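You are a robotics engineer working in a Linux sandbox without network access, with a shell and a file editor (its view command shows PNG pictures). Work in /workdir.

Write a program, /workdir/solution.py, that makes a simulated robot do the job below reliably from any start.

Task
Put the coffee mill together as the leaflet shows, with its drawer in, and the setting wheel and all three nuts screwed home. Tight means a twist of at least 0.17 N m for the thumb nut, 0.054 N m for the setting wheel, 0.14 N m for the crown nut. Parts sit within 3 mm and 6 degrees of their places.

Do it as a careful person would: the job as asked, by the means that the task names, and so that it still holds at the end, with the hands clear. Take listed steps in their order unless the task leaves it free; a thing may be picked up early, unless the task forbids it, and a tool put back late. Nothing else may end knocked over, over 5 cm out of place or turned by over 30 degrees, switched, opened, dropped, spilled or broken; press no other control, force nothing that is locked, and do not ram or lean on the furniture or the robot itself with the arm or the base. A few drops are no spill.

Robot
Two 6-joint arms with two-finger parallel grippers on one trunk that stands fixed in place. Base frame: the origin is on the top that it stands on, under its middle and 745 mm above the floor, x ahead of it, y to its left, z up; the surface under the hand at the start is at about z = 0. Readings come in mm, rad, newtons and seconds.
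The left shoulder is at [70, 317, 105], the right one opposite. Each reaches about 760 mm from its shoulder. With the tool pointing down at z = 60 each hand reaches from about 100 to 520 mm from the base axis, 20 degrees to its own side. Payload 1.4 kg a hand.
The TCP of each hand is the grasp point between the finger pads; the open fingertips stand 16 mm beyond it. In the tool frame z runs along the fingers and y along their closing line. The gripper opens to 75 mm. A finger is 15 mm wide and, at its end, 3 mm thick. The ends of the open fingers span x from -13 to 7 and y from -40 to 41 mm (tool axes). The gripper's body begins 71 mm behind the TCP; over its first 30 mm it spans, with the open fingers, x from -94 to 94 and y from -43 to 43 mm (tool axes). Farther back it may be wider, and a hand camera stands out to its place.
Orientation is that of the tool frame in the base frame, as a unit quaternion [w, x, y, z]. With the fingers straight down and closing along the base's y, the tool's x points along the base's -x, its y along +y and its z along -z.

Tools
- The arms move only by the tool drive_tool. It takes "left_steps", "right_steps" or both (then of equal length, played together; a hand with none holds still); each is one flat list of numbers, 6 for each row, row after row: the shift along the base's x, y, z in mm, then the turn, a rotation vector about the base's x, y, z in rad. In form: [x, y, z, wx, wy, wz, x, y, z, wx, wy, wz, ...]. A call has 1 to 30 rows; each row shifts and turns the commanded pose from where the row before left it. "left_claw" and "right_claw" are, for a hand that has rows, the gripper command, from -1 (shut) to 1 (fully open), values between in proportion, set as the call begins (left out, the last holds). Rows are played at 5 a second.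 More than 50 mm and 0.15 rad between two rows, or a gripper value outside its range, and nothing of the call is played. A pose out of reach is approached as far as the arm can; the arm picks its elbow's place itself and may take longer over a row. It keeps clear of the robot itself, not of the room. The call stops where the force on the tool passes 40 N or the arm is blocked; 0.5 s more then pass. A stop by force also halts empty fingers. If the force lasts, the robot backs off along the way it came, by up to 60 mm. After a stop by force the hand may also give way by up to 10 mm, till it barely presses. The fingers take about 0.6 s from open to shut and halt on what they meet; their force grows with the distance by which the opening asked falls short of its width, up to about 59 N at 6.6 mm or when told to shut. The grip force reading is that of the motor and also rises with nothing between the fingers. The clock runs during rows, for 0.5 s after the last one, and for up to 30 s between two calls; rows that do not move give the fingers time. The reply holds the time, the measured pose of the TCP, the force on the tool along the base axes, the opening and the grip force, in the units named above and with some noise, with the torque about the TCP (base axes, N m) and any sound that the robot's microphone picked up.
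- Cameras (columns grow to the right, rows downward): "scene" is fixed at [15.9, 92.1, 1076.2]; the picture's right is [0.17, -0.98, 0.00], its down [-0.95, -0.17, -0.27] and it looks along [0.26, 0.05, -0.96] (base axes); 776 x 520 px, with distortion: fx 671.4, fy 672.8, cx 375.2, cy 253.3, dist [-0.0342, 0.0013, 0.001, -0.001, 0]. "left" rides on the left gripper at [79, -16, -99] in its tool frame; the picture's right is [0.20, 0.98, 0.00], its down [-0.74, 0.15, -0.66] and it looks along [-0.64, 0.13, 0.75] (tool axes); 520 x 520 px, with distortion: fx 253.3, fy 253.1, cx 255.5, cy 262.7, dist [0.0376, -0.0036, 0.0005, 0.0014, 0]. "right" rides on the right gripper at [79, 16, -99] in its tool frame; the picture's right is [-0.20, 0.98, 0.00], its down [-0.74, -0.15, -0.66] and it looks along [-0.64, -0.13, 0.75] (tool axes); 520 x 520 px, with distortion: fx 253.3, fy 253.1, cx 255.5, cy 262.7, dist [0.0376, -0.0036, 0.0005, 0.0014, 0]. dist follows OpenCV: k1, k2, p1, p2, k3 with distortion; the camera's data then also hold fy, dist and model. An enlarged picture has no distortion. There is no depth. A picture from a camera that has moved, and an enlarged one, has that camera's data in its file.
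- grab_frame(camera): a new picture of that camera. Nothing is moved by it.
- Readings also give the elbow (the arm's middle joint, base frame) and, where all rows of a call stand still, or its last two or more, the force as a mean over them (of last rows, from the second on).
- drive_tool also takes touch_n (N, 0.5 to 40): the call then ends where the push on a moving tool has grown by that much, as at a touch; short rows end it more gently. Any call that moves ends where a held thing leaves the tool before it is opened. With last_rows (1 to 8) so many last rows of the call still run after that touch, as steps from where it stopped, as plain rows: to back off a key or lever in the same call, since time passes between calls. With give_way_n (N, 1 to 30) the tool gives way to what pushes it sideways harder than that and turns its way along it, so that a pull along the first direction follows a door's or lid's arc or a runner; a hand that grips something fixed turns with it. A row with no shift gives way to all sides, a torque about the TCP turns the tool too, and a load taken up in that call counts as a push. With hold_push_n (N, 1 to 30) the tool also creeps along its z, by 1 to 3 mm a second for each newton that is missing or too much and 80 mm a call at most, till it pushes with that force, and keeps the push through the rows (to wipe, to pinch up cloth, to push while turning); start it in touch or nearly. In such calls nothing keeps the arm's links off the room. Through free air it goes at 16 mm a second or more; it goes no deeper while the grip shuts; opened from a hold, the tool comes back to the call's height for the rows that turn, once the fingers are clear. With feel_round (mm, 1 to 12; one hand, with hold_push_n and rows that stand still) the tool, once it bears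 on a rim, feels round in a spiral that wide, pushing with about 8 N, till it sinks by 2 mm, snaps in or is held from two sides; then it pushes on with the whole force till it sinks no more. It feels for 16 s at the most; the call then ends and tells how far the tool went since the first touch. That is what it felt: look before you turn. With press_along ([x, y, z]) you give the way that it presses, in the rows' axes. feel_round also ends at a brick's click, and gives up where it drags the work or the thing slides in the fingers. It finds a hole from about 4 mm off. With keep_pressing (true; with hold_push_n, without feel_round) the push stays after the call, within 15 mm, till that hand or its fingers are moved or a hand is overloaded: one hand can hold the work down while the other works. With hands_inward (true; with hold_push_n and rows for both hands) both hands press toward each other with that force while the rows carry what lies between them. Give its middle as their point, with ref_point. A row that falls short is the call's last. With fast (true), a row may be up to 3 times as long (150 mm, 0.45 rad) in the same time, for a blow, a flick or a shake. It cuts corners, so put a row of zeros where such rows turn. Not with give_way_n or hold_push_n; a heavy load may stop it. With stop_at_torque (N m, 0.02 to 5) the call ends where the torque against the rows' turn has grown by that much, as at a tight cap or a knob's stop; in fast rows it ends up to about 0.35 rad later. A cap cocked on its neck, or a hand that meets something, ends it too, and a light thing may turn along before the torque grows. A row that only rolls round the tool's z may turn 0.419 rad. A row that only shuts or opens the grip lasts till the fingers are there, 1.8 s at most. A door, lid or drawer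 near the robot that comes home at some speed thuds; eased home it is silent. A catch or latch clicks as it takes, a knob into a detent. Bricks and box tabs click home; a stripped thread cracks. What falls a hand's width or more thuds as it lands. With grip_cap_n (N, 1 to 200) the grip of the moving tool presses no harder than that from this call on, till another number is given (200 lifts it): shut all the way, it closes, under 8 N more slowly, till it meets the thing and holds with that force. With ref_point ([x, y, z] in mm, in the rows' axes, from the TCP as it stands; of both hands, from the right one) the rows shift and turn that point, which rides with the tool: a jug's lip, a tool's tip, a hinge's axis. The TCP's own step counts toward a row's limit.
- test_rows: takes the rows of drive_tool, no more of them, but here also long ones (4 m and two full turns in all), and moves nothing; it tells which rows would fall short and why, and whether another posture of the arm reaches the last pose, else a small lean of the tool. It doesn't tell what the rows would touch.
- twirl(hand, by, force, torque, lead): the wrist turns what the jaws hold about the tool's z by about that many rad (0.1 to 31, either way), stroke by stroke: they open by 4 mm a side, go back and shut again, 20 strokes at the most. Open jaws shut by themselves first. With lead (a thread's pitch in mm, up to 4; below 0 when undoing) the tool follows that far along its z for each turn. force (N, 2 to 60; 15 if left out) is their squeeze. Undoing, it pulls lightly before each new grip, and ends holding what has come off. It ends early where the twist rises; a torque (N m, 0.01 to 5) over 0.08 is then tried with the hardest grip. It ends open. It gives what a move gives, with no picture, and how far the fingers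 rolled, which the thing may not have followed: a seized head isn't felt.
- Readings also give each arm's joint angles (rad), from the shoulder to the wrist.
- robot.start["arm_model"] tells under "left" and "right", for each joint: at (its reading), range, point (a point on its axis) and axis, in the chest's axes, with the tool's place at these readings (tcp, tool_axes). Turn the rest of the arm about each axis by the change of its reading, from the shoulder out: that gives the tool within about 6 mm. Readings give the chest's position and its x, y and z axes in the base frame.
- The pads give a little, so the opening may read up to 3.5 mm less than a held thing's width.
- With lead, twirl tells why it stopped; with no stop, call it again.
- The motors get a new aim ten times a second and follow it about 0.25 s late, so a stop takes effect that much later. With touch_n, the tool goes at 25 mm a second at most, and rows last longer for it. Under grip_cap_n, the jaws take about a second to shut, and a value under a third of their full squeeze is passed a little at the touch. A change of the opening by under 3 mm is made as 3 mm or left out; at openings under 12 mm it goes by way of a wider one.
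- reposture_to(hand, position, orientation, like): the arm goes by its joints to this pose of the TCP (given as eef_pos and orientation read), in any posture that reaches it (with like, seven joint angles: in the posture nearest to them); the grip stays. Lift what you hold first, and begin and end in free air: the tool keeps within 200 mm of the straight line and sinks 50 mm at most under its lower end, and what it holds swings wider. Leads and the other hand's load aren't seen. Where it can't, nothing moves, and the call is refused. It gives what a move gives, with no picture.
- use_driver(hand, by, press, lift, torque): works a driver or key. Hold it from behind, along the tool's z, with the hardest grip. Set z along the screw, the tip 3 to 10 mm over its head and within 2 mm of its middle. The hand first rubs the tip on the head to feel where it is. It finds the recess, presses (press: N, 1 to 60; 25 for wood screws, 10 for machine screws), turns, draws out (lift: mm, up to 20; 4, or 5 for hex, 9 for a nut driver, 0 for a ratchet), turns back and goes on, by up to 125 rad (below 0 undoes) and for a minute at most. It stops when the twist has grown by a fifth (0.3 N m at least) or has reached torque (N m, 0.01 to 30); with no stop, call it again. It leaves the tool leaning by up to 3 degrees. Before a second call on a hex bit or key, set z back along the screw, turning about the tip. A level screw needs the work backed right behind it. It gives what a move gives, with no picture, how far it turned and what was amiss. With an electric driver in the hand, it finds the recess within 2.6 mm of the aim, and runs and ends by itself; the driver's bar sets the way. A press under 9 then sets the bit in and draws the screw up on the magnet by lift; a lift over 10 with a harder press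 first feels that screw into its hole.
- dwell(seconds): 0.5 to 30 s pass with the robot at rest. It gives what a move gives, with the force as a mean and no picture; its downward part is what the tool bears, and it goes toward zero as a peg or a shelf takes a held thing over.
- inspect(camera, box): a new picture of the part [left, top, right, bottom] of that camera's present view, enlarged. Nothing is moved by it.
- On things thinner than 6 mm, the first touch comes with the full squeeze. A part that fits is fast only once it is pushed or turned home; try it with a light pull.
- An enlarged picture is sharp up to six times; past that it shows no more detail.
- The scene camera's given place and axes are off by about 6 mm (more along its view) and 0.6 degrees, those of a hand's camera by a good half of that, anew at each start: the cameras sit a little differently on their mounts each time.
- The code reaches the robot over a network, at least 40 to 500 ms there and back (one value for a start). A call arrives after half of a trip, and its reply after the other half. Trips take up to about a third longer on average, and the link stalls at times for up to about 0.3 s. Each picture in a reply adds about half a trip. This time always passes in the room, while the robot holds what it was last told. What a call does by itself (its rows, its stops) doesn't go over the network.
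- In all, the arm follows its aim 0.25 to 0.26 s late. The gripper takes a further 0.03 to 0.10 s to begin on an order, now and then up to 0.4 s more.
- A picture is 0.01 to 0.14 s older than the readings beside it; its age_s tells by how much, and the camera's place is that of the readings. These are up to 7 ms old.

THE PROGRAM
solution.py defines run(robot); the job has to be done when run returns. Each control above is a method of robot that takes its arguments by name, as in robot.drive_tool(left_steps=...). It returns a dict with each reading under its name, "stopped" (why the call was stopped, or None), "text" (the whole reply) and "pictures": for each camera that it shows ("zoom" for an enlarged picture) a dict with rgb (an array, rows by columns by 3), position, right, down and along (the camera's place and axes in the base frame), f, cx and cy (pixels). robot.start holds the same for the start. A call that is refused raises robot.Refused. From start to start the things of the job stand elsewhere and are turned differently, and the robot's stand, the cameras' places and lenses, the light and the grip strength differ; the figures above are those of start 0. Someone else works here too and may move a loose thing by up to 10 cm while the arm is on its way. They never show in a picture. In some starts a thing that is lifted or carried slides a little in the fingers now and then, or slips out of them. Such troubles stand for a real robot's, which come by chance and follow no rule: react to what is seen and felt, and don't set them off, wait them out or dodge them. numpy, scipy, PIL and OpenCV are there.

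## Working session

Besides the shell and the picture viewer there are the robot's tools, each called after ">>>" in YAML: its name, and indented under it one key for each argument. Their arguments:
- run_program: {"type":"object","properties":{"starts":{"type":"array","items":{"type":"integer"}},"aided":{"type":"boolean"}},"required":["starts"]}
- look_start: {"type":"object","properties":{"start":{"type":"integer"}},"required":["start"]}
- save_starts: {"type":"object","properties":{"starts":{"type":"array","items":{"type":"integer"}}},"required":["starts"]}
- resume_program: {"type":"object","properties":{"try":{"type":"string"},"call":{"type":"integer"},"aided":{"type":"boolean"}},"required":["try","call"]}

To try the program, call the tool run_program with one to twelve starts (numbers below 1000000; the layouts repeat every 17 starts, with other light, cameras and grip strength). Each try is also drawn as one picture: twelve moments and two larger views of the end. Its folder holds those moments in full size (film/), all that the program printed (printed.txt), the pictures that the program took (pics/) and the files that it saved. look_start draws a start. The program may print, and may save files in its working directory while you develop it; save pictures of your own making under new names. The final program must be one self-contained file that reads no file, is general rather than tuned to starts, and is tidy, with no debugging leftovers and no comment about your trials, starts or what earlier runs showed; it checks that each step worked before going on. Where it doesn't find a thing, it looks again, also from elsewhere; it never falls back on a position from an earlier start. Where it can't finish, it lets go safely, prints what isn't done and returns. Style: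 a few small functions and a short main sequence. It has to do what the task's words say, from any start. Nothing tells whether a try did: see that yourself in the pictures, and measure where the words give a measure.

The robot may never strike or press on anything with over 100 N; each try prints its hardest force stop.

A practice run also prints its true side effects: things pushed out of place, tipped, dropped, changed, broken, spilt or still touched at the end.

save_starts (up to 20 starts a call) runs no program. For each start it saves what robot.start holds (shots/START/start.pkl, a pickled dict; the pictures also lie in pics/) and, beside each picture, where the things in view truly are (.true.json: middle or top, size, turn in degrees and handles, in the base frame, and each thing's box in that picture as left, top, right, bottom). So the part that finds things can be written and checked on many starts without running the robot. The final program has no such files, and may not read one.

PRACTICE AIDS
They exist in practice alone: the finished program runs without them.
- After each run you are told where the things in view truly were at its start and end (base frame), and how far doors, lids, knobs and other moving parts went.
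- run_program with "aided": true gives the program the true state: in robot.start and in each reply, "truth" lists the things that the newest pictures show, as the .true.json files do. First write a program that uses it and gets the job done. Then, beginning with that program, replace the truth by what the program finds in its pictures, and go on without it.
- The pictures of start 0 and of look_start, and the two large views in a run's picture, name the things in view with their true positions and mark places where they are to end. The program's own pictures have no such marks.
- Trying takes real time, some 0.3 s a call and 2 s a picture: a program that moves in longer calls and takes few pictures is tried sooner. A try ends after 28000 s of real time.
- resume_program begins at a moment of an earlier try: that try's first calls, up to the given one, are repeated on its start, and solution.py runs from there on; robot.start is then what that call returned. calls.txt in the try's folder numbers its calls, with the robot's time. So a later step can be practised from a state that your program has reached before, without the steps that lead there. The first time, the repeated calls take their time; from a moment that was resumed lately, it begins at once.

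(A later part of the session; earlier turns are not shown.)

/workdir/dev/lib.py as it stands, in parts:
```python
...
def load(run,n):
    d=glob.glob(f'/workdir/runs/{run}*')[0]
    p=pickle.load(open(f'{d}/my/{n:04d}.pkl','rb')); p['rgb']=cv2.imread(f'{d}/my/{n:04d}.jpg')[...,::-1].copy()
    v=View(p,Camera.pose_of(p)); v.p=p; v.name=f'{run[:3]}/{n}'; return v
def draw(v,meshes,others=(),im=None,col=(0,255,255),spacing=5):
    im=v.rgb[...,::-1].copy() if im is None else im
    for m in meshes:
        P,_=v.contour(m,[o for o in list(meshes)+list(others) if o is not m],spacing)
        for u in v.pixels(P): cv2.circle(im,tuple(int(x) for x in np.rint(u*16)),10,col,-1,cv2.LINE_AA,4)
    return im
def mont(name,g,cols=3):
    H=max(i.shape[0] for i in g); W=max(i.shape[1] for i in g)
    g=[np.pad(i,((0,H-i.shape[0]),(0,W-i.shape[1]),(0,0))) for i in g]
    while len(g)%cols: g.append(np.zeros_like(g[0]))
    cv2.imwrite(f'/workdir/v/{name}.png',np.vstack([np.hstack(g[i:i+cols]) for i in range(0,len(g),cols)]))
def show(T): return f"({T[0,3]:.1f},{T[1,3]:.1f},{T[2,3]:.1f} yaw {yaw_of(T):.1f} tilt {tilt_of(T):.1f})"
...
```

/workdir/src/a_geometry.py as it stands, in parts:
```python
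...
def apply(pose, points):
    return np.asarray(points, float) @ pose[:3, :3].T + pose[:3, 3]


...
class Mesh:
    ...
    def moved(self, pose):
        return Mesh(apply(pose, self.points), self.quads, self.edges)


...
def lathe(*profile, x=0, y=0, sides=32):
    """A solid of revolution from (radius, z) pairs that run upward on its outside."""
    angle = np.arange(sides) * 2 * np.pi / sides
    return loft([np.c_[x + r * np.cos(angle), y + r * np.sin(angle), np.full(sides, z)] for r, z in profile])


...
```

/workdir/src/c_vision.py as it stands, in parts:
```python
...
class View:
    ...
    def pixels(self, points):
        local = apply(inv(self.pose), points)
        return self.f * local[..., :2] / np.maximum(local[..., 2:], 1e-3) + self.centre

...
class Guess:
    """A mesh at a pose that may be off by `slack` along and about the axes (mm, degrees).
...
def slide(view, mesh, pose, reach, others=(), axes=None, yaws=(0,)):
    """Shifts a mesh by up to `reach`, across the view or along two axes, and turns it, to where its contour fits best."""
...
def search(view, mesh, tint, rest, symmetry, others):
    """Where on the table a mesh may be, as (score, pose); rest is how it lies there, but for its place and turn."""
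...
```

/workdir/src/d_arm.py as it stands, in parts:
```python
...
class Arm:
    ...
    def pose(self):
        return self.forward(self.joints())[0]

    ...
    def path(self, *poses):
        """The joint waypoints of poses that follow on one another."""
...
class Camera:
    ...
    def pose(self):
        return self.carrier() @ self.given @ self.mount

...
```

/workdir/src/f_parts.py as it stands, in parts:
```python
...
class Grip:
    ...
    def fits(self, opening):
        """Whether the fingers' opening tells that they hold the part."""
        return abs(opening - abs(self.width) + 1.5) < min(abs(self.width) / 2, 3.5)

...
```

```bash
cd /workdir; for s in 119 120 121 123 129 133; do echo "#### $s"; cat runs/047_start$s/out.txt | cut -c1-220; done
```

```text
#### 119
[3 t=12]   leaflet 3 [[[771.0, 422.0], [521.0, 422.0], [521.0, 1.0], [771.0, 1.0]]]
[7 t=16]   found box [6] (340.1,205.9,-0.1 yaw -57.8 tilt 0.0) [-2, 0, 0] 0
[38 t=102]   found first board [37] (341.5,446.5,0.6 yaw 97.9 tilt 0.0) ?
[39 t=102]   found second board [37] (366.4,-138.1,1.0 yaw 90.8 tilt 0.0) ?
[70 t=184]   found drawer [68, 69] (235.4,497.0,5.5 yaw -82.4 tilt 0.0) [0, 4, -3] 1
[71 t=184]   found burr seat [68, 69] (297.0,369.1,16.6 yaw 7.6 tilt 0.0) [0, 3, 0] 1
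[72 t=184]   found burr ring [68, 69] (420.0,454.4,8.8 yaw 8.0 tilt 0.0) [0, 3, 1] 0
[76 t=184]   found spindle [68, 69] (428.2,379.1,29.3 yaw 6.8 tilt 1.6) [-7, 3, 7] 0
[77 t=184]   found hopper [68, 69] (448.7,-198.8,9.0 yaw 9.8 tilt 0.0) [2, 4, 1] 0
[78 t=184]   found first pillar [68, 69] (418.6,511.3,7.5 yaw 1.0 tilt 0.0) [1, 4, 0] 0
[79 t=184]   found second pillar [68, 69] (412.4,556.9,7.5 yaw 4.0 tilt 0.0) [0, 4, 0] 0
[80 t=184]   found bridge [68, 69] (417.8,-108.8,16.3 yaw 1.0 tilt 0.0) [2, 4, 0] 1
[80 t=184]   NOT found first thumb nut [68, 69]
[80 t=184]   NOT found second thumb nut [68, 69]
[81 t=184]   found thrust washer [68, 69] (282.2,-111.3,17.2 yaw 1.3 tilt 0.0) [1, 3, 1] 0
[82 t=184]   found setting wheel [68, 69] (333.0,-165.4,9.2 yaw 12.7 tilt 0.0) [1, 3, 1] 0
[83 t=184]   found crank [68, 69] (335.5,-46.7,16.4 yaw 0.6 tilt 0.0) [1, 3, 0] 1
[84 t=184]   found crown nut [68, 69] (334.1,-225.2,8.7 yaw 1.0 tilt 0.0) [2, 3, 0] 0
[89 t=240]   found first thumb nut [87, 88] (269.1,-171.9,8.4 yaw 0.9 tilt 0.0) [2, 2, 0] 0
[90 t=240]   found second thumb nut [87, 88] (270.0,-226.9,8.1 yaw -0.0 tilt 0.0) [3, 2, 0] 0
[90 t=240] cal [2 2 3 2 2 3 1 4 1 2 1 3 1 2 2 2 2 3 2 3 6 2 2 1 2 1] cpu 62
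[90 t=240] saved cal call 90
#### 120
[3 t=13]   leaflet 3 [[[765.0, 133.0], [515.0, 130.0], [520.0, -296.0], [770.0, -293.0]]]
[10 t=17]   NOT found box [6]
[14 t=37]   found box [13] (394.0,-76.7,0.0 yaw -67.3 tilt 0.0) [-9, 7, 0] -1
[48 t=107]   found first board [44] (339.9,-362.4,2.3 yaw 88.9 tilt 0.0) ?
[52 t=107]   NOT found second board [44]
[56 t=125]   found second board [55] (380.7,216.1,-0.0 yaw 175.4 tilt 0.0) ?
[87 t=193]   found drawer [85, 86] (264.8,274.6,3.2 yaw -94.9 tilt 0.0) [6, -3, -6] -1
[88 t=193]   found burr seat [85, 86] (296.3,137.1,15.7 yaw 175.1 tilt 0.0) [2, -4, -1] -1
[89 t=193]   found burr ring [85, 86] (435.1,193.3,6.4 yaw -3.5 tilt 0.0) [4, -7, -2] 0
[93 t=193]   found spindle [85, 86] (425.3,121.8,27.1 yaw -0.8 tilt 2.9) [-6, -2, 5] 0
[94 t=193]   found hopper [85, 86] (421.4,-425.0,9.4 yaw 6.6 tilt 0.0) [-4, -5, 1] 0
[95 t=193]   found first pillar [85, 86] (444.2,248.6,6.9 yaw 2.4 tilt 0.0) [4, -7, -1] 0
[96 t=193]   found second pillar [85, 86] (447.9,294.2,6.9 yaw 19.4 tilt 0.0) [5, -8, -1] 0
[97 t=193]   found bridge [85, 86] (396.0,-333.9,16.5 yaw -2.2 tilt 0.0) [-2, -4, 1] -1
[98 t=193]   found first thumb nut [85, 86] (242.8,-387.7,9.1 yaw -3.2 tilt 0.0) [-3, -2, 1] 0
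[99 t=193]   found second thumb nut [85, 86] (240.7,-442.7,8.8 yaw -1.1 tilt 0.0) [-4, -2, 1] 0
[100 t=193]   found thrust washer [85, 86] (260.1,-328.4,17.7 yaw -2.2 tilt 0.0) [-3, -2, 2] 0
[101 t=193]   found setting wheel [85, 86] (308.0,-385.3,9.2 yaw -1.6 tilt 0.0) [-3, -2, 1] 0
[102 t=193]   found crank [85, 86] (317.2,-267.4,16.9 yaw -2.4 tilt 0.0) [-1, -3, 1] -1
[105 t=193]   found crown nut [85, 86] (306.0,-445.4,8.7 yaw 0.7 tilt 0.0) [-4, -3, 0] 0
[105 t=193] cal [ 3  2  2  2  4  2  2  4  1  1  1  3  2  2  2  4  2 37 25  7  2  2  3  1] cpu 72
[105 t=193] saved cal call 105
#### 121
[3 t=12]   leaflet 3 [[[792.0, 401.0], [542.0, 405.0], [537.0, -25.0], [787.0, -28.0]]]
[7 t=16]   found box [6] (308.9,185.7,0.0 yaw -92.7 tilt 0.0) [10, 6, 0] -1
[42 t=91]   found first board [38] (339.4,474.5,0.0 yaw 95.1 tilt 0.0) ?
[46 t=91]   NOT found second board [38]
[50 t=109]   found second board [49] (367.7,-108.6,1.7 yaw 92.5 tilt 0.0) ?
[80 t=169]   found drawer [78, 79] (215.1,518.8,5.3 yaw -84.2 tilt 0.0) [-2, 3, -3] 1
[81 t=169]   found burr seat [78, 79] (272.6,389.1,16.3 yaw 5.9 tilt 0.0) [-1, 3, 0] 1
[82 t=169]   found burr ring [78, 79] (398.3,470.6,8.3 yaw -3.7 tilt 0.0) [-2, 5, 0] 0
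[86 t=169]   found spindle [78, 79] (404.2,394.5,29.1 yaw 11.3 tilt 1.4) [-9, 4, 7] 0
[87 t=169]   found hopper [78, 79] (445.3,-171.3,9.0 yaw 4.9 tilt 0.0) [2, 4, 1] 0
[88 t=169]   found first pillar [78, 79] (393.5,573.3,7.4 yaw 0.5 tilt 0.0) [-2, 5, 0] 0
[89 t=169]   found second pillar [78, 79] (398.3,527.4,7.4 yaw 0.1 tilt 0.0) [-2, 4, 0] 0
[90 t=169]   found bridge [78, 79] (411.7,-82.3,16.2 yaw 2.6 tilt 0.0) [2, 4, 0] 1
[91 t=169]   found first thumb nut [78, 79] (264.1,-149.3,9.3 yaw 1.9 tilt 0.0) [2, 2, 1] 0
[91 t=169]   NOT found second thumb nut [78, 79]
[92 t=169]   found thrust washer [78, 79] (276.4,-88.6,16.9 yaw 2.2 tilt 0.0) [1, 1, 1] 0
[93 t=169]   found setting wheel [78, 79] (328.6,-141.4,9.4 yaw 14.9 tilt 0.0) [2, 3, 1] 0
[94 t=169]   found crank [78, 79] (327.8,-22.5,16.2 yaw 2.2 tilt 0.0) [1, 3, 0] 0
[96 t=169]   found crown nut [78, 79] (331.6,-201.1,8.8 yaw 1.3 tilt 0.0) [3, 3, 0] 0
[101 t=216]   found second thumb nut [99, 100] (267.1,-205.2,9.0 yaw 2.0 tilt 0.0) [3, 1, 1] 0
[101 t=216] cal [2 1 3 4 3 2 2 2 1 2 1 3 1 2 2 2 3 8 2 7 6 2 2 1 2 1] cpu 63
[101 t=216] saved cal call 101
#### 123
[3 t=12]   leaflet 3 [[[776.0, 371.0], [527.0, 355.0], [555.0, -68.0], [804.0, -52.0]]]
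[7 t=15]   found box [6] (408.0,205.9,0.7 yaw -59.5 tilt 0.0) [21, -5, 1] 0 WRONG
[38 t=92]   found first board [37] (368.6,-116.1,0.0 yaw 91.5 tilt 0.0) ?
[39 t=92]   found second board [37] (365.3,468.3,1.8 yaw 88.4 tilt 0.0) ?
[73 t=167]   found drawer [68, 69] (243.3,539.6,6.1 yaw -92.1 tilt 0.0) [-2, 1, -3] -0
[74 t=167]   found burr seat [68, 69] (282.8,403.2,17.1 yaw -2.0 tilt 0.0) [-2, 0, 1] 0
[75 t=167]   found burr ring [68, 69] (418.5,466.6,9.2 yaw 9.4 tilt 0.0) [-1, 0, 1] 0
[79 t=167]   found spindle [68, 69] (416.6,390.0,26.7 yaw 7.5 tilt 0.2) [-6, -1, 4] 0
[80 t=167]   found hopper [68, 69] (422.7,-171.8,7.6 yaw 9.3 tilt 0.0) [-5, -1, 0] 0
[81 t=167]   found first pillar [68, 69] (428.3,569.5,7.6 yaw 2.2 tilt 0.0) [-1, 0, 0] 0
[82 t=167]   found second pillar [68, 69] (426.9,523.4,7.6 yaw 13.3 tilt 0.0) [0, 0, 0] 0
[83 t=167]   found bridge [68, 69] (390.8,-82.2,15.2 yaw 1.4 tilt 0.0) [-4, 0, -1] 0
[84 t=167]   found first thumb nut [68, 69] (241.9,-146.1,8.4 yaw 2.9 tilt 0.0) [-5, 0, 0] 0
[84 t=167]   NOT found second thumb nut [68, 69]
[85 t=167]   found thrust washer [68, 69] (255.3,-86.0,16.8 yaw 1.2 tilt 0.0) [-5, -1, 1] 0
[86 t=167]   found setting wheel [68, 69] (306.6,-139.5,8.4 yaw 0.4 tilt 0.0) [-5, 0, 0] 0
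[87 t=167]   found crank [68, 69] (308.1,-20.8,15.4 yaw 1.0 tilt 0.0) [-5, 1, -1] 0
[90 t=167]   found crown nut [68, 69] (308.0,-199.2,8.2 yaw -0.5 tilt 0.0) [-5, 0, 0] 0
[95 t=222]   found second thumb nut [93, 94] (243.8,-200.9,7.6 yaw 1.6 tilt 0.0) [-4, 0, 0] 0
[95 t=222] cal [ 1  2  4  1 11  5  1  5  1  4  2  4  2  1  1  2  2  9  2  7  2  1  2  0  2  2] cpu 62
[95 t=222] saved cal call 95
#### 129
[3 t=11]   leaflet 3 [[[687.0, 416.0], [437.0, 420.0], [431.0, -10.0], [681.0, -14.0]]]
[7 t=15]   found box [6] (233.5,222.6,3.0 yaw -73.0 tilt 0.0) [6, 16, 3] -0
[43 t=102]   found first board [39] (261.0,493.2,0.5 yaw 86.7 tilt 0.0) ?
[46 t=102]   NOT found second board [39]
[50 t=116]   found second board [49] (261.4,-140.6,-0.3 yaw 92.6 tilt 0.0) ?
[83 t=179]   found drawer [78, 79] (145.6,538.5,6.7 yaw -93.1 tilt 0.0) [-6, -2, -2] -0
[84 t=179]   found burr seat [78, 79] (183.7,401.1,17.8 yaw -3.0 tilt 0.0) [-4, -3, 1] 0
[85 t=179]   found burr ring [78, 79] (320.4,462.8,8.9 yaw -0.1 tilt 0.0) [-4, -2, 1] 0
[89 t=179]   found spindle [78, 79] (315.3,384.8,30.4 yaw 1.8 tilt 0.9) [-10, -4, 8] 0
[90 t=179]   found hopper [78, 79] (333.1,-201.1,7.1 yaw 2.3 tilt 0.0) [-2, -2, -1] 0
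[91 t=179]   found first pillar [78, 79] (330.6,565.1,7.9 yaw -1.4 tilt 0.0) [-4, -1, 0] 0
[92 t=179]   found second pillar [78, 79] (328.6,519.1,8.1 yaw 3.2 tilt 0.0) [-3, -2, 0] 0
[93 t=179]   found bridge [78, 79] (299.2,-112.2,14.9 yaw 2.5 tilt 0.0) [-3, -2, -1] 1
[94 t=179]   found first thumb nut [78, 79] (151.8,-179.3,8.6 yaw 1.5 tilt 0.0) [-2, -4, 1] 0
[97 t=179]   NOT found second thumb nut [78, 79]
[98 t=179]   found thrust washer [78, 79] (164.0,-118.8,16.7 yaw 1.8 tilt 0.0) [-3, -5, 1] 0
[99 t=179]   found setting wheel [78, 79] (216.3,-171.3,8.4 yaw 2.4 tilt 0.0) [-3, -4, 0] 0
[100 t=179]   found crank [78, 79] (215.3,-52.4,15.4 yaw 2.3 tilt 0.0) [-3, -3, -1] 0
[102 t=179]   found crown nut [78, 79] (219.2,-231.0,8.3 yaw 1.0 tilt 0.0) [-2, -4, 0] 0
[107 t=233]   found second thumb nut [105, 106] (155.6,-234.8,7.9 yaw 1.8 tilt 0.0) [0, -5, 0] 0
[107 t=233] cal [ 1  4  4  6  4  4  3  3  1  2  2  3  4  2  2  3 28  3  2  2  2  2  3  1  3  4] cpu 69
[107 t=233] saved cal call 107
#### 133
[3 t=12]   leaflet 3 [[[694.0, 409.0], [444.0, 411.0], [440.0, -15.0], [690.0, -18.0]]]
[7 t=16]   found box [6] (220.3,228.4,0.0 yaw -90.5 tilt 0.0) [16, 15, 0] -0 WRONG
[43 t=113]   found first board [39] (267.3,-87.2,2.6 yaw 84.8 tilt 0.0) ?
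[47 t=113]   NOT found second board [39]
[52 t=134]   NOT found second board [50]
[57 t=134]   found second board [53] (276.9,491.4,0.0 yaw 87.7 tilt 0.0) ?
[91 t=215]   found drawer [86, 87] (168.9,536.9,2.4 yaw -92.9 tilt 0.0) [12, 1, -6] -1
[92 t=215]   found burr seat [86, 87] (205.9,397.8,16.3 yaw 177.0 tilt 0.0) [9, -3, 0] -1
[93 t=215]   found burr ring [86, 87] (342.3,458.9,8.7 yaw -2.8 tilt 0.0) [10, -5, 1] 0
[97 t=215]   found spindle [86, 87] (338.6,381.8,27.9 yaw -0.9 tilt 1.0) [4, -6, 5] 0
[98 t=215]   found hopper [86, 87] (328.9,-173.8,10.8 yaw 11.3 tilt 0.0) [-1, -4, 3] 0
[99 t=215]   found first pillar [86, 87] (351.0,515.2,7.8 yaw 0.8 tilt 0.0) [12, -5, 0] 0
[100 t=215]   found second pillar [86, 87] (353.5,561.3,7.7 yaw -1.1 tilt 0.0) [12, -5, 0] 0
[101 t=215]   found bridge [86, 87] (308.3,-80.5,17.4 yaw 174.5 tilt 0.0) [1, -3, 1] -0
[103 t=215]   NOT found first thumb nut [86, 87]
[105 t=215]   NOT found second thumb nut [86, 87]
[106 t=215]   found thrust washer [86, 87] (173.3,-67.8,17.7 yaw -2.6 tilt 0.0) [1, -1, 2] 0
[107 t=215]   found setting wheel [86, 87] (217.8,-127.5,10.2 yaw 15.3 tilt 0.0) [0, -2, 2] 0
[108 t=215]   found crank [86, 87] (233.0,-9.9,17.9 yaw -5.7 tilt 0.0) [2, -2, 2] -1
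[111 t=215]   found crown nut [86, 87] (210.7,-187.7,13.8 yaw -0.9 tilt 0.0) [-2, -3, 5] 0
[116 t=279]   found first thumb nut [114, 115] (153.5,-126.8,9.3 yaw -1.0 tilt 0.0) [0, -2, 1] 0
[117 t=279]   found second thumb nut [114, 115] (148.0,-181.5,9.5 yaw -1.2 tilt 0.0) [0, -2, 2] 0
[117 t=279] cal [ 0  2  3  3  2  3  2  4  1  1  2  6  2  2  2  1 27  1  1  1  1  1  2  1  2  2] cpu 71
[117 t=279] saved cal call 117
```

```bash
cd /workdir; cat dev/ov.py; grep -n "^\[\(7[0-6]\)\]" runs/047_start119/fits.txt | cut -c1-160 | head -60
```

```text
import cv2,numpy as np,sys,glob,os
run=glob.glob(f'/workdir/runs/{sys.argv[1]}*')[0]; cols=int(sys.argv[2]); size=int(sys.argv[3])
ims=[]
for n in sys.argv[4:]:
    raw=n.endswith('r'); n=int(n.rstrip('r')); f=f'{run}/my/{n:04d}_fit.jpg'
    i=cv2.imread(f if os.path.exists(f) and not raw else f.replace('_fit',''))
    s=size/max(i.shape[:2]); i=cv2.resize(i,None,fx=s,fy=s,interpolation=cv2.INTER_AREA if s<1 else cv2.INTER_CUBIC); cv2.putText(i,str(n),(5,20),0,.7,(255,255,255),2); ims.append(i)
H=max(i.shape[0] for i in ims); W=max(i.shape[1] for i in ims)
g=[np.pad(i,((0,H-i.shape[0]),(0,W-i.shape[1]),(0,0))) for i in ims]
while len(g)%cols: g.append(np.zeros_like(g[0]))
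cv2.imwrite('/workdir/v/out.png',np.vstack([np.hstack(g[i:i+cols]) for i in range(0,len(g),cols)]))
62:[70]   fit locate [70]  drawer 0.82/568 (235.9,497.6,4.1 yaw -82.4 tilt 0.7)[ 1.   2.7 -3.9  0.4 -0.7 -1.3]
63:[70]   fit locate [70]  drawer 0.33/586 (275.1,450.0,14.7 yaw 7.4 tilt 1.4)[-3.3 -4.4  6.7 -0.7  1.2 -1.4]
64:[70]   fit locate [70]  drawer 0.59/573 (328.8,511.1,3.4 yaw 97.4 tilt 1.2)[ 2.1  2.2 -4.6  1.  -0.7 -1.4]
65:[70]   fit locate [70]  drawer 0.35/591 (262.7,547.7,12.6 yaw -172.6 tilt 1.6)[-0.2 -3.3  4.6 -1.4  0.8 -1.4]
66:[70]   fit locate [70]  drawer 0.78/569 (235.4,497.0,5.5 yaw -82.4 tilt 0.1)[ 0.2  1.4 -2.5  0.  -0.1  0.1]
67:[71]   fit locate [71]  seat 0.79/499 (297.0,369.1,16.6 yaw 7.7 tilt 0.1)[-2.3 -1.   8.6  0.1 -0.1  0.5]
68:[71]   fit locate [71]  seat 0.46/556 (296.8,369.1,17.1 yaw 87.1 tilt 0.1)[-2.5 -1.   9.1  0.  -0.  -2. ]
69:[71]   fit locate [71]  seat 0.80/496 (297.0,369.1,16.6 yaw 7.6 tilt 0.0)[-0.2 -0.   0.6  0.  -0.  -0. ]
70:[72]   fit locate [72]  ring 0.79/425 (420.9,454.6,8.1 yaw 7.9 tilt 0.7)[-0.   0.   0.1 -0.1 -0.7 -1.8]
71:[72]   fit locate [72]  ring 0.78/425 (420.0,454.4,8.8 yaw 8.0 tilt 0.1)[-0.9 -0.3  0.8  0.  -0.1  0.1]
72:[73]   fit locate [73]  spindle 0.51/243 (439.4,380.0,21.0 yaw 5.8 tilt 1.1)[-12.7  -1.4  11.   -0.3  -1.   -2.2]
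73:[73]   fit locate [73]  spindle 0.57/251 (432.0,379.4,25.6 yaw 4.5 tilt 2.0)[-15.   -1.7  12.7   0.   -2.   -1.4]
74:[73]   fit locate [73]  spindle 0.62/255 (428.2,379.1,29.3 yaw 6.8 tilt 1.6)[ 0.4 -0.3  0.3  0.1 -1.6  0.9]
75:[73]   fit locate [73]  spindle 0.34/245 (437.9,386.0,17.5 yaw 3.3 tilt 13.2)[ 2.  -0.1 -3.5 -1.   4.4 -2. ]
76:[73]   fit locate [73]  spindle 0.34/226 (438.5,374.7,19.4 yaw 4.2 tilt 12.2)[ 2.1 -0.2 -1.6  0.9 -0.6 -1.5]
77:[73]   fit locate [73]  spindle 0.41/247 (424.3,378.5,18.2 yaw 6.0 tilt 14.9)[ 2.3 -0.1 -2.8 -0.5  1.8  0.2]
78:[73]   fit locate [73]  spindle 0.41/254 (432.7,379.4,26.5 yaw 5.1 tilt 14.3)[-4.3 -0.8  5.5 -0.1 -1.3 -0.8]
79:[74]   fit locate [74]  spindle 0.38/227 (440.2,370.2,9.8 yaw 8.1 tilt 1.0)[ 1.5 -0.2 -0.2 -0.2 -1.   1. ]
80:[74]   fit locate [74]  spindle 0.50/224 (447.6,380.9,13.7 yaw 9.7 tilt 2.3)[-12.2  -1.2  12.   -0.2  -2.2   1.6]
81:[74]   fit locate [74]  spindle 0.60/243 (429.6,379.1,27.7 yaw 10.3 tilt 0.9)[-10.4  -1.4   9.9  -0.1  -0.9   2.2]
82:[74]   fit locate [74]  spindle 0.29/226 (445.4,386.7,10.1 yaw 6.9 tilt 12.7)[-0.6 -0.1  0.3 -0.3  0.3 -1.2]
83:[74]   fit locate [74]  spindle 0.28/218 (455.9,364.7,7.6 yaw 7.9 tilt 13.3)[-1.5 -0.3 -2.2 -0.4  3.5 -0.6]
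84:[74]   fit locate [74]  spindle 0.44/225 (434.2,379.6,11.7 yaw 7.3 tilt 11.0)[-0.3  0.3  1.9  0.2 -2.  -0.8]
85:[74]   fit locate [74]  spindle 0.45/232 (442.6,380.1,18.1 yaw 6.5 tilt 13.8)[-7.9 -1.4  8.3 -0.7 -0.9 -1.7]
86:[75]   fit locate [75]  spindle 0.15/243 (294.5,-171.4,7.6 yaw 7.3 tilt 0.7)[-0.2 -0.4 -2.4 -0.5  0.5  1. ]
87:[75]   fit locate [75]  spindle 0.16/228 (309.3,-173.6,-3.2 yaw 6.0 tilt 0.2)[ 1.7  0.9 -2.8  0.2 -0.1 -1.3]
88:[75]   fit locate [75]  spindle 0.15/248 (292.5,-172.8,14.7 yaw 8.2 tilt 0.6)[ 0.4 -0.8 -0.8 -0.5 -0.4  0.9]
89:[75]   fit locate [75]  spindle 0.12/239 (301.5,-158.8,3.1 yaw 6.6 tilt 14.1)[ 0.4  1.4 -4.4  0.6  2.7 -0.4]
90:[75]   fit locate [75]  spindle 0.13/245 (296.7,-187.3,11.1 yaw 7.1 tilt 11.8)[-1.  -0.4  3.5  1.4 -0.7 -0.1]
91:[75]   fit locate [75]  spindle 0.19/239 (276.8,-180.7,11.1 yaw 9.2 tilt 13.1)[-1.7 -0.6  3.5  0.2  0.2  1.9]
92:[75]   fit locate [75]  spindle 0.18/221 (283.2,-183.9,7.2 yaw 7.4 tilt 13.4)[ 0.8  1.8 -0.4  1.2 -0.2  0.2]
93:[76]   fit locate [76]  spindle 0.49/251 (441.7,380.2,19.0 yaw 7.5 tilt 1.1)[-9.6 -1.4  9.  -0.3 -1.  -0.7]
94:[76]   fit locate [76]  spindle 0.53/254 (438.1,379.9,22.3 yaw 10.4 tilt 1.3)[-13.4  -1.7  11.4  -0.2  -1.3   2.9]
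95:[76]   fit locate [76]  spindle 0.61/256 (428.7,379.0,28.8 yaw 8.4 tilt 1.4)[-1.1 -0.4  1.9 -0.  -1.4  0.9]
96:[76]   fit locate [76]  spindle 0.31/254 (438.7,386.2,16.6 yaw 6.0 tilt 13.4)[ 0.6 -0.2 -2.4 -0.8  4.1 -1. ]
97:[76]   fit locate [76]  spindle 0.33/228 (438.1,374.7,20.4 yaw 5.3 tilt 12.0)[-1.1  0.2  1.4  1.2 -1.5 -2. ]
98:[76]   fit locate [76]  spindle 0.48/229 (422.0,378.1,18.2 yaw 5.9 tilt 14.7)[-1.2 -0.1 -0.8 -0.6  1.6 -1.6]
99:[76]   fit locate [76]  spindle 0.48/257 (438.6,379.8,22.1 yaw 6.4 tilt 11.6)[-4.6 -0.9  3.2 -0.8  1.3 -1.2]
```

```bash
cd /workdir; python dev/ov.py 047_start119 3 520 73 73r 70 68r 69r 85r
```

```text
[ WARN:0@0.013] global loadsave.cpp:275 findDecoder imread_('/workdir/runs/047_start119/my/0085.jpg'): can't open/read file: check file path/integrity
Traceback (most recent call last):
  File "/workdir/dev/ov.py", line 7, in <module>
    s=size/max(i.shape[:2]); i=cv2.resize(i,None,fx=s,fy=s,interpolation=cv2.INTER_AREA if s<1 else cv2.INTER_CUBIC); cv2.putText(i,str(n),(5,20),0,.7,(255,255,255),2); ims.append(i)
               ^^^^^^^
AttributeError: 'NoneType' object has no attribute 'shape'
```

View /workdir/v/out.png

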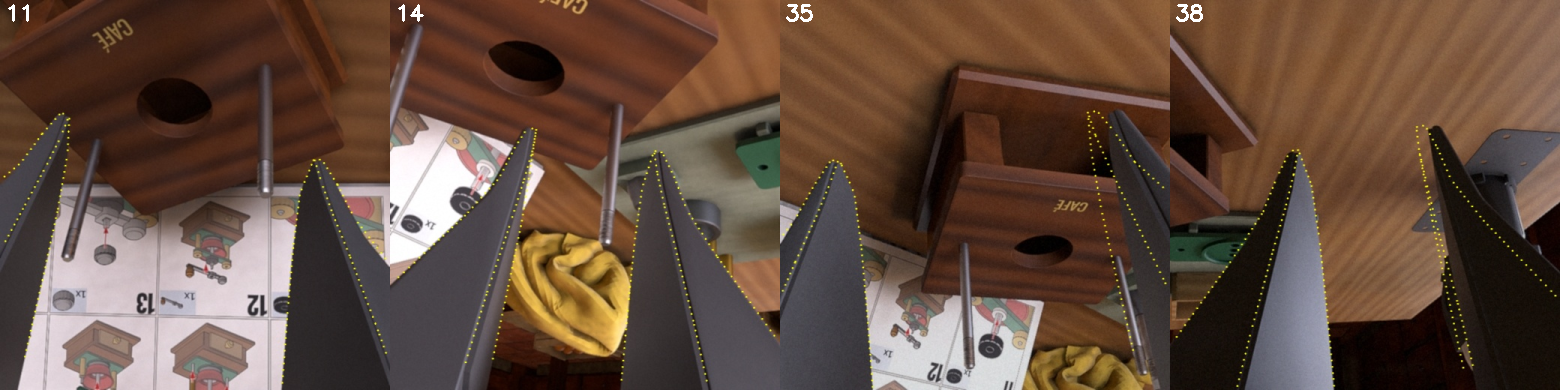

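```bash
cd /workdir; python dev/ov.py 047_start119 3 520 73 73r 70 68r 69r 88r
```

```text
(no output)
```

View /workdir/v/out.png

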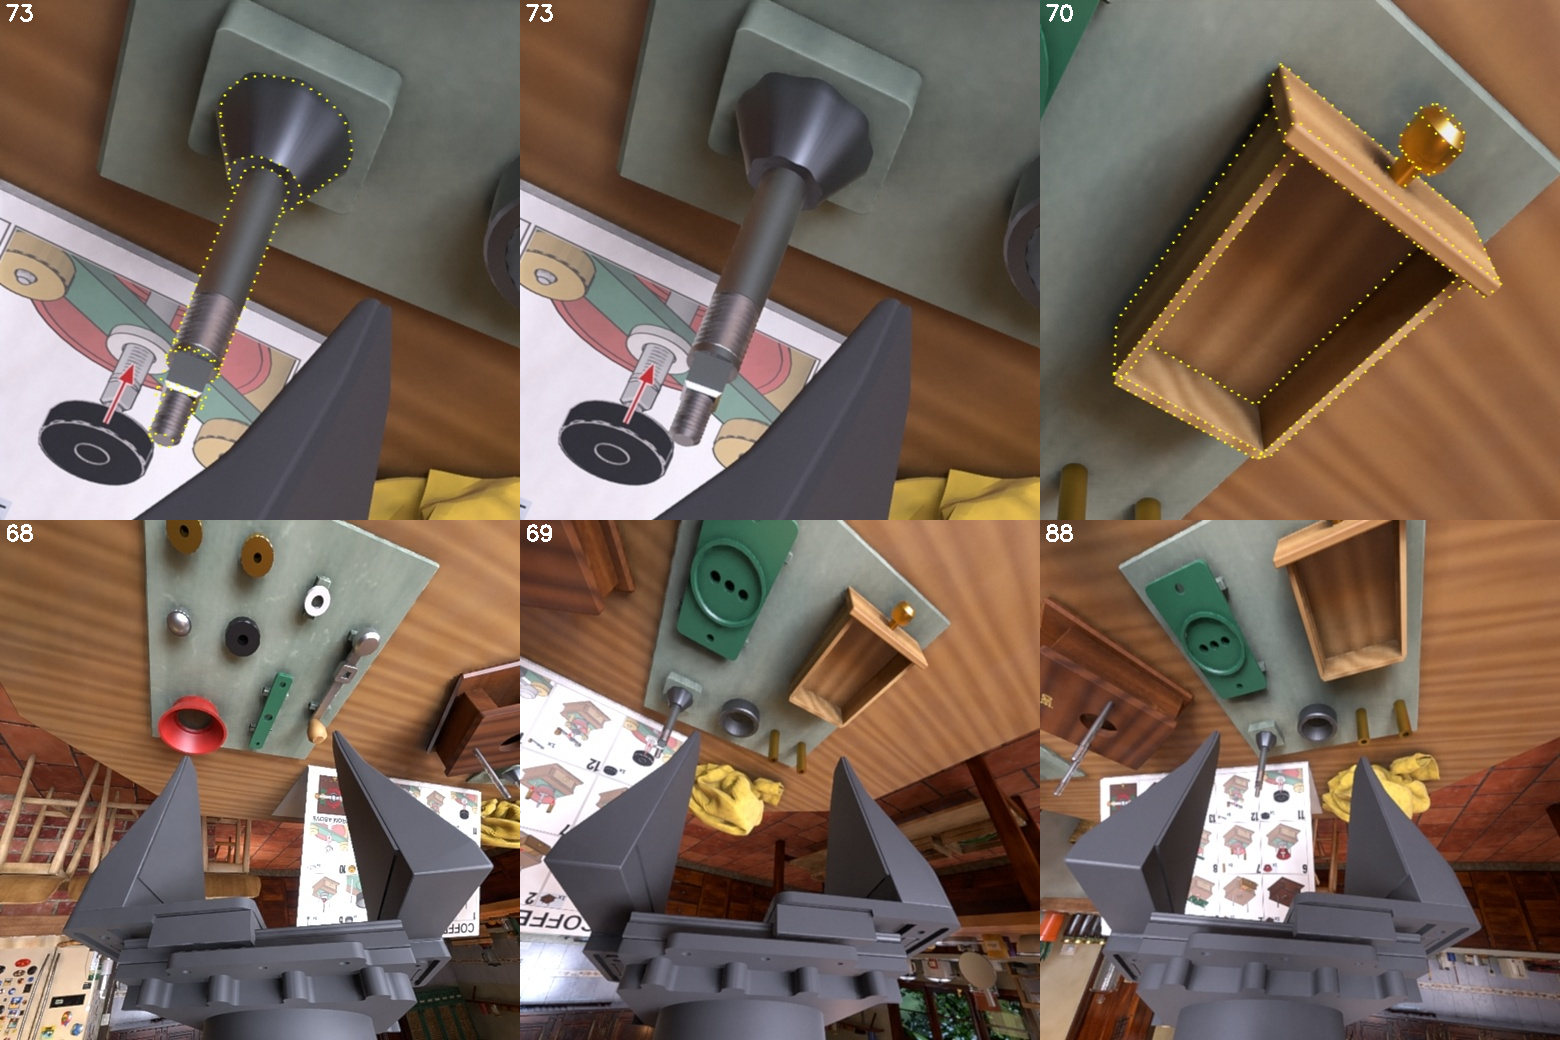

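```bash
cd /workdir; cat > dev/t_sp.py <<'EOF'
from lib import *
def lv(run,n):
    v=load(run,n); d=glob.glob(f'/workdir/runs/{run}*')[0]; v.pose=pickle.load(open(f'{d}/my/{n:04d}.pose','rb')); return v
ims=[]
for run,n,p in (('047_start119',73,(435,379)),('047_start123',76,(421,390)),('047_start129',86,(322,385))):
    v=lv(run,n); print([ (t['size'],t['foot_top_z']) for t in v.p['truth'] if t['name']=='burr spindle'])
    m=MESHES['spindle']
    s=slide(v,m,at(*p,22),10,(),np.eye(4))
    g=fit([v],[Guess(m,s,[5,5,.1,.1,.1,6])],(),(8,5,3)); print(show(g.pose),g.support)
    im=draw(v,[m.moved(g.pose)],spacing=7); u=v.pixels(apply(g.pose,m.points)); a=np.int32(u.min(0)-15).clip(0); b=np.int32(u.max(0)+15)
    ims.append(cv2.resize(im[a[1]:b[1],a[0]:b[0]],None,fx=2,fy=2,interpolation=cv2.INTER_CUBIC))
mont('out',ims,3)
EOF
cd dev; python t_sp.py
```

```text
[([30.0, 30.0, 103.0], [12.0, 115.0])]
(436.5,380.0,22.0 yaw 1.2 tilt 0.0) 0.5003644431509623
[([30.0, 30.0, 103.0], [12.0, 115.0])]
(422.5,390.8,22.0 yaw 3.4 tilt 0.0) 0.5108074577487245
[([30.0, 30.0, 103.0], [12.0, 115.0])]
(321.9,386.8,22.0 yaw -0.2 tilt 0.0) 0.56523807812114
```

View /workdir/v/out.png

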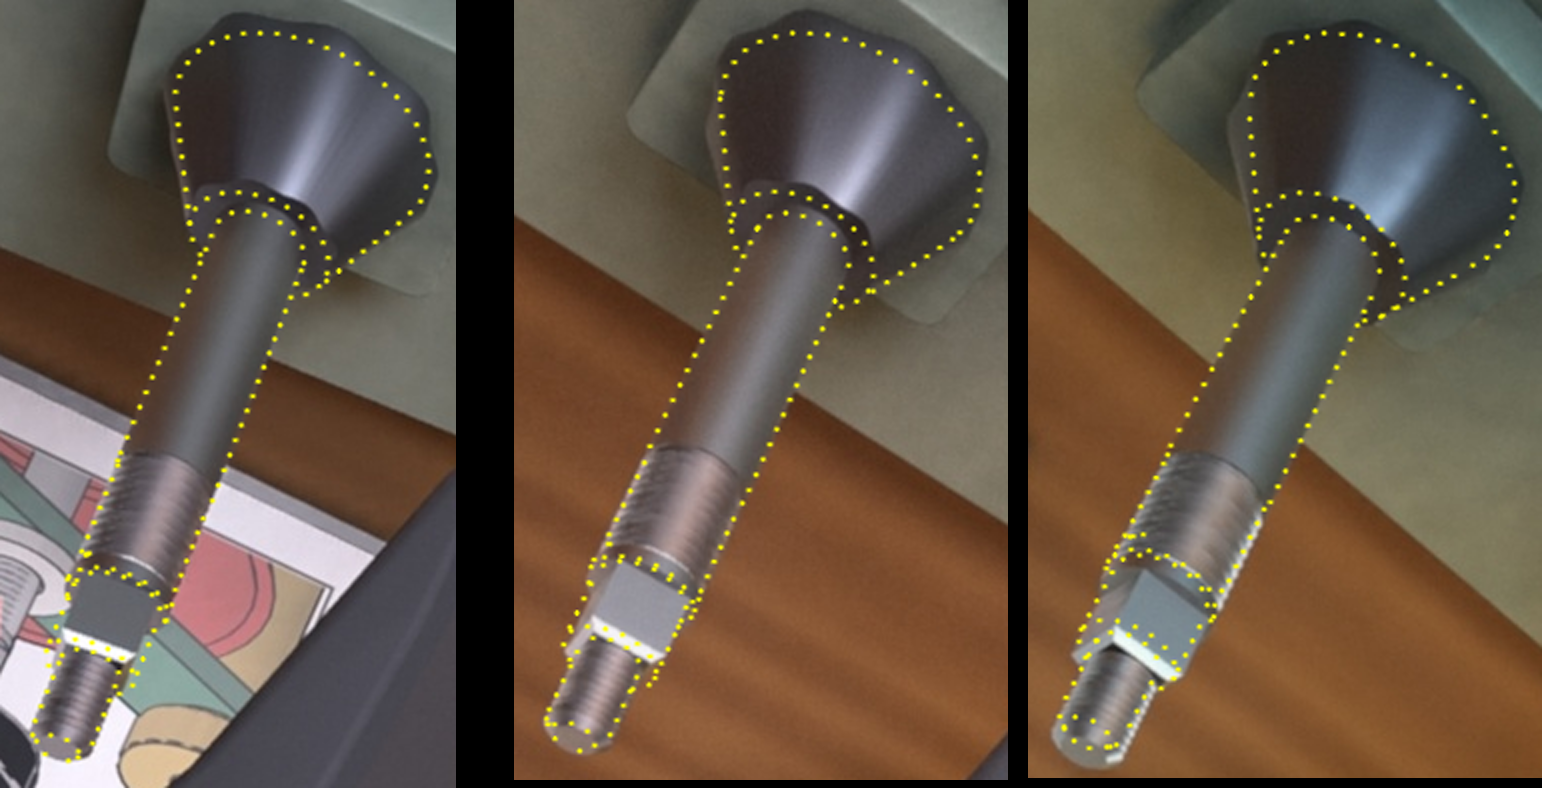

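```bash
cd /workdir; cat > dev/t_sp2.py <<'EOF'
from lib import *
import re
def lv(d,n):
    v=load(os.path.basename(d),n); v.pose=pickle.load(open(f'{d}/my/{n:04d}.pose','rb')); return v
data=[]
for d in sorted(glob.glob('/workdir/runs/04[67]*')):
    seen=set(); k=0
    for l in open(d+'/fits.txt'):
        m=re.search(r'fit (sight|locate) \[(\d+)\]\s+spindle ([\d.]+)/\d+ \(([-\d.]+),([-\d.]+),([-\d.]+)',l)
        if m and float(m[3])>.5 and m[2] not in seen and k<(2 if '046' in d else 1):
            seen.add(m[2]); k+=1; v=lv(d,int(m[2])); eye=v.pose[:3,3]; p=np.array([float(m[i]) for i in (4,5,6)])
            data.append((v,at(*(eye+(p-eye)*(22-eye[2])/(p[2]-eye[2])))))
print(len(data))
def mesh(q):
    r0,z0,r1,z1,rs,zs,rq,zq,rt,zt=q
    return lathe((0,z0),(r0,z0),(r1,z1),(rs,z1),(rs,56.2),(4.8,57),(4.8,71),(5,71.3),(5,zs),(rq,zs),(rq,zq),(rt,zq),(rt,zt-1.2),(2,zt),(0,zt),sides=24)
def score(q,free=False):
    m=mesh(q); gs=[fit([v],[Guess(m,p,[5,5,8 if free else .7,.3,.3,6])],(),(6,3)) for v,p in data]
    return (np.mean([g.support for g in gs]),np.array([g.pose[2,3] for g in gs]))
q=np.array([14.6,0,7.7,19,5,73.4,4.3,82.5,2.8,93]); best=score(q)[0]; print(best,score(q,True))
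for st in (.5,.25):
  for i in range(len(q)):
    for s in (1,-1):
        while True:
            t=q.copy(); t[i]+=s*st*(1 if i%2 else .6); sc=score(t)[0]
            if sc>best+.001: q,best=t,sc
            else: break
  print(q,best,score(q,True))
EOF
cd dev; time python t_sp2.py
```

```text
20
0.5768187891832834 (np.float64(0.5927817763552927), array([22.45, 22.56, 23.66, 23.34, 24.25, 23.95, 24.6 , 24.77, 24.4 , 23.8 , 24.46, 23.91, 24.1 , 24.22, 22.77, 23.29, 25.96, 26.93, 24.84, 25.69]))
[15.5  0.   8.  18.   5.  73.9  4.9 82.5  3.1 93. ] 0.668799013382989 (np.float64(0.6679565795694736), array([21.17, 21.37, 22.07, 22.23, 22.36, 22.48, 23.01, 22.97, 22.81, 22.31, 22.81, 22.27, 22.5 , 22.84, 23.31, 20.13, 23.13, 24.79, 21.89, 23.8 ]))
[15.5  0.   8.  18.   5.  73.9  4.9 82.5  3.1 93. ] 0.668799013382989 (np.float64(0.6695212870884382), array([21.17, 21.4 , 22.08, 22.23, 22.35, 22.49, 23.  , 22.97, 22.81, 22.31, 22.81, 22.27, 22.5 , 22.82, 23.31, 20.12, 23.14, 24.8 , 21.86, 23.81]))
real	0m4.306s
user	0m4.375s
sys	0m0.080s
```

```bash
cd /workdir; grep "board" runs/047_start120/fits.txt | cut -c1-150 | head -60; python dev/ov.py 047_start120 4 400 6r 13r 44r 55r 56 58 61 64
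```

```text
[45]   fit locate [45]  board 0.78/739 (336.0,-357.6,8.7 yaw 88.4 tilt 1.0)[-5.4  6.4  8.7 -0.9  0.5  1.6]
[45]   fit locate [45]  board 0.50/721 (326.1,-382.6,-2.2 yaw 179.4 tilt 0.6)[-1.7 -3.  -2.2 -0.3 -0.5 -1.4]
[45]   fit locate [45]  board 0.70/730 (339.9,-362.4,2.3 yaw 88.9 tilt 0.2)[-1.7  5.8  2.3  0.  -0.2  0.6]
[46]   fit locate [46]  board 0.39/734 (382.1,-374.7,4.3 yaw 178.0 tilt 1.0)[-1.6  6.8  4.3  0.7  0.8  0.7]
[46]   fit locate [46]  board 0.43/747 (378.7,-373.1,-3.3 yaw -90.8 tilt 1.7)[ 2.2 -5.  -3.3 -1.7 -0.2 -2.1]
[46]   fit locate [46]  board 0.38/743 (376.7,-366.3,-0.3 yaw -90.9 tilt 0.2)[ 0.3  2.7 -0.3 -0.2 -0.  -0. ]
[47]   fit locate [47]  board 0.54/730 (340.4,-404.4,0.2 yaw 89.1 tilt 0.7)[ 0.1  1.8  0.2  0.4 -0.6  0.4]
[47]   fit locate [47]  board 0.44/722 (325.0,-421.7,-1.2 yaw 178.8 tilt 0.0)[ 0.2 -1.  -1.2 -0.   0.   0.1]
[47]   fit locate [47]  board 0.54/733 (339.3,-403.3,1.9 yaw 88.9 tilt 0.3)[-1.2  1.4  1.9  0.1 -0.2 -0.2]
[48]   fit locate [48]  board 0.25/645 (162.3,-378.9,0.3 yaw 101.4 tilt 1.2)[ 1.1  0.9  0.3 -0.3  1.2 -0.7]
[48]   fit locate [48]  board 0.22/698 (164.3,-382.5,2.0 yaw -176.5 tilt 0.8)[-1.1  1.6  2.  -0.4  0.7 -0.6]
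[48]   fit locate [48]  board 0.23/646 (162.7,-379.1,0.0 yaw 101.6 tilt 0.0)[ 0.3  0.2  0.  -0.   0.   0.2]
[49]   fit locate [49]  board 0.34/533 (520.8,-7.5,-1.9 yaw 69.8 tilt 3.4)[ 1.3 -2.1 -1.9 -2.6  2.1 -0.4]
[49]   fit locate [49]  board 0.30/484 (525.2,-14.1,1.6 yaw 160.3 tilt 1.9)[-0.2 -1.8  1.6 -0.7  1.8  0. ]
[49]   fit locate [49]  board 0.30/526 (518.9,-5.8,0.0 yaw 70.0 tilt 0.0)[-0.2  0.3  0.  -0.  -0.   0.2]
[50]   fit locate [50]  board 0.40/667 (348.1,204.0,-1.8 yaw 85.9 tilt 1.0)[ 1.   1.  -1.8 -0.9 -0.3 -1.1]
[50]   fit locate [50]  board 0.19/680 (321.3,203.2,-2.9 yaw -171.2 tilt 1.4)[ 0.6  0.2 -2.9  1.1 -0.8 -0.2]
[50]   fit locate [50]  board 0.40/666 (346.5,204.3,0.8 yaw 86.3 tilt 0.1)[-0.4 -0.4  0.8 -0.1 -0.   0.4]
[51]   fit locate [51]  board 0.38/608 (507.5,194.6,0.6 yaw 86.9 tilt 0.8)[-0.4 -2.   0.6 -0.7 -0.2 -1.6]
[51]   fit locate [51]  board 0.25/687 (497.3,182.3,-2.8 yaw 178.7 tilt 2.1)[ 2.7 -2.3 -2.8 -1.8 -1.1  0.2]
[51]   fit locate [51]  board 0.36/607 (506.4,194.3,0.8 yaw 86.8 tilt 0.1)[-1.7  0.   0.8 -0.  -0.  -0.2]
[52]   fit locate [52]  board 0.34/465 (527.3,-63.0,-2.2 yaw -0.8 tilt 0.3)[ 0.2 -1.8 -2.2 -0.   0.3 -0.8]
[52]   fit locate [52]  board 0.30/486 (514.3,-49.1,-6.1 yaw 89.3 tilt 0.7)[ 2.6 -2.3 -6.1  0.1 -0.7 -0.7]
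[52]   fit locate [52]  board 0.33/469 (525.2,-61.4,-0.3 yaw -0.6 tilt 0.0)[-0.2 -0.1 -0.3  0.   0.   0.1]
[56]   fit locate [56]  board 0.96/179 (365.8,201.9,-1.9 yaw 85.5 tilt 0.3)[ 0.8  0.5 -1.9  0.1 -0.2 -0. ]
[56]   fit locate [56]  board 0.96/175 (381.3,215.8,-1.3 yaw 175.5 tilt 0.4)[ 1.2 -0.6 -1.3  0.1 -0.3 -0. ]
[56]   fit locate [56]  board 0.96/175 (380.7,216.1,-0.0 yaw 175.4 tilt 0.0)[ 0.   0.7 -0.   0.   0.  -0.1]
[58]   fit gauge [58]  board 0.64/325 (348.4,-359.9,4.3 yaw 87.9 tilt 0.9)[ 1.  -0.1  2.1 -0.6  0.7 -1.1]
[60]   fit gauge [60]  board 0.79/277 (349.4,-357.0,2.3 yaw 87.9 tilt 0.7)[ 0.5  0.4 -0.  -0.7 -0.1 -0.2]
[62]   fit gauge [62]  board 0.63/286 (375.8,218.3,1.3 yaw 175.6 tilt 1.0)[-2.7 -0.8  1.4  0.4 -0.9  0.1]
[64]   fit gauge [64]  board 0.48/390 (380.3,217.7,-4.2 yaw 175.2 tilt 0.8)[-0.8 -2.  -4.1 -0.2  0.8 -0.3]
[66]   fit gauge [66]  board 0.58/332 (370.8,192.2,1.1 yaw 176.2 tilt 0.6)[ 0.2 -0.   1.1  0.   0.6  0.7]
[68]   fit gauge [68]  board 0.49/242 (369.1,186.1,0.9 yaw 177.1 tilt 1.4)[-3.  -3.8  0.9  1.2 -0.7  0.8]
[72]   fit gauge [72]  board 0.60/362 (351.4,222.4,-0.6 yaw 175.6 tilt 1.9)[ 0.1  0.9 -0.5  0.1  1.9 -0.8]
[74]   fit gauge [74]  board 0.70/409 (383.5,217.0,7.3 yaw 175.8 tilt 1.9)[-3.  -2.8  7.3  1.4  1.3  1. ]
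[76]   fit gauge [76]  board 0.77/285 (343.6,-358.7,0.8 yaw 87.8 tilt 0.6)[-0.6 -0.7 -1.5  0.6  0.2  0.1]
[78]   fit gauge [78]  board 0.89/318 (343.8,-357.7,1.5 yaw 87.5 tilt 0.5)[-0.8  1.2 -0.8 -0.4 -0.3 -0. ]
[80]   fit gauge [80]  board 0.75/269 (344.8,-357.8,2.6 yaw 87.5 tilt 0.9)[-1.1  2.   0.4 -0.9  0.1 -0. ]
[82]   fit gauge [82]  board 0.86/321 (344.1,-357.3,2.2 yaw 87.6 tilt 0.2)[-0.7  0.5 -0.1  0.1 -0.2  0.1][ WARN:0@0.024] global loadsave.cpp:275 findDecoder imread_('/workdir/runs/047_start120/my/0061.jpg'): can't open/read file: check file path/integrity
Traceback (most recent call last):
  File "/workdir/dev/ov.py", line 7, in <module>
    s=size/max(i.shape[:2]); i=cv2.resize(i,None,fx=s,fy=s,interpolation=cv2.INTER_AREA if s<1 else cv2.INTER_CUBIC); cv2.putText(i,str(n),(5,20),0,.7,(255,255,255),2); ims.append(i)
               ^^^^^^^
AttributeError: 'NoneType' object has no attribute 'shape'
```

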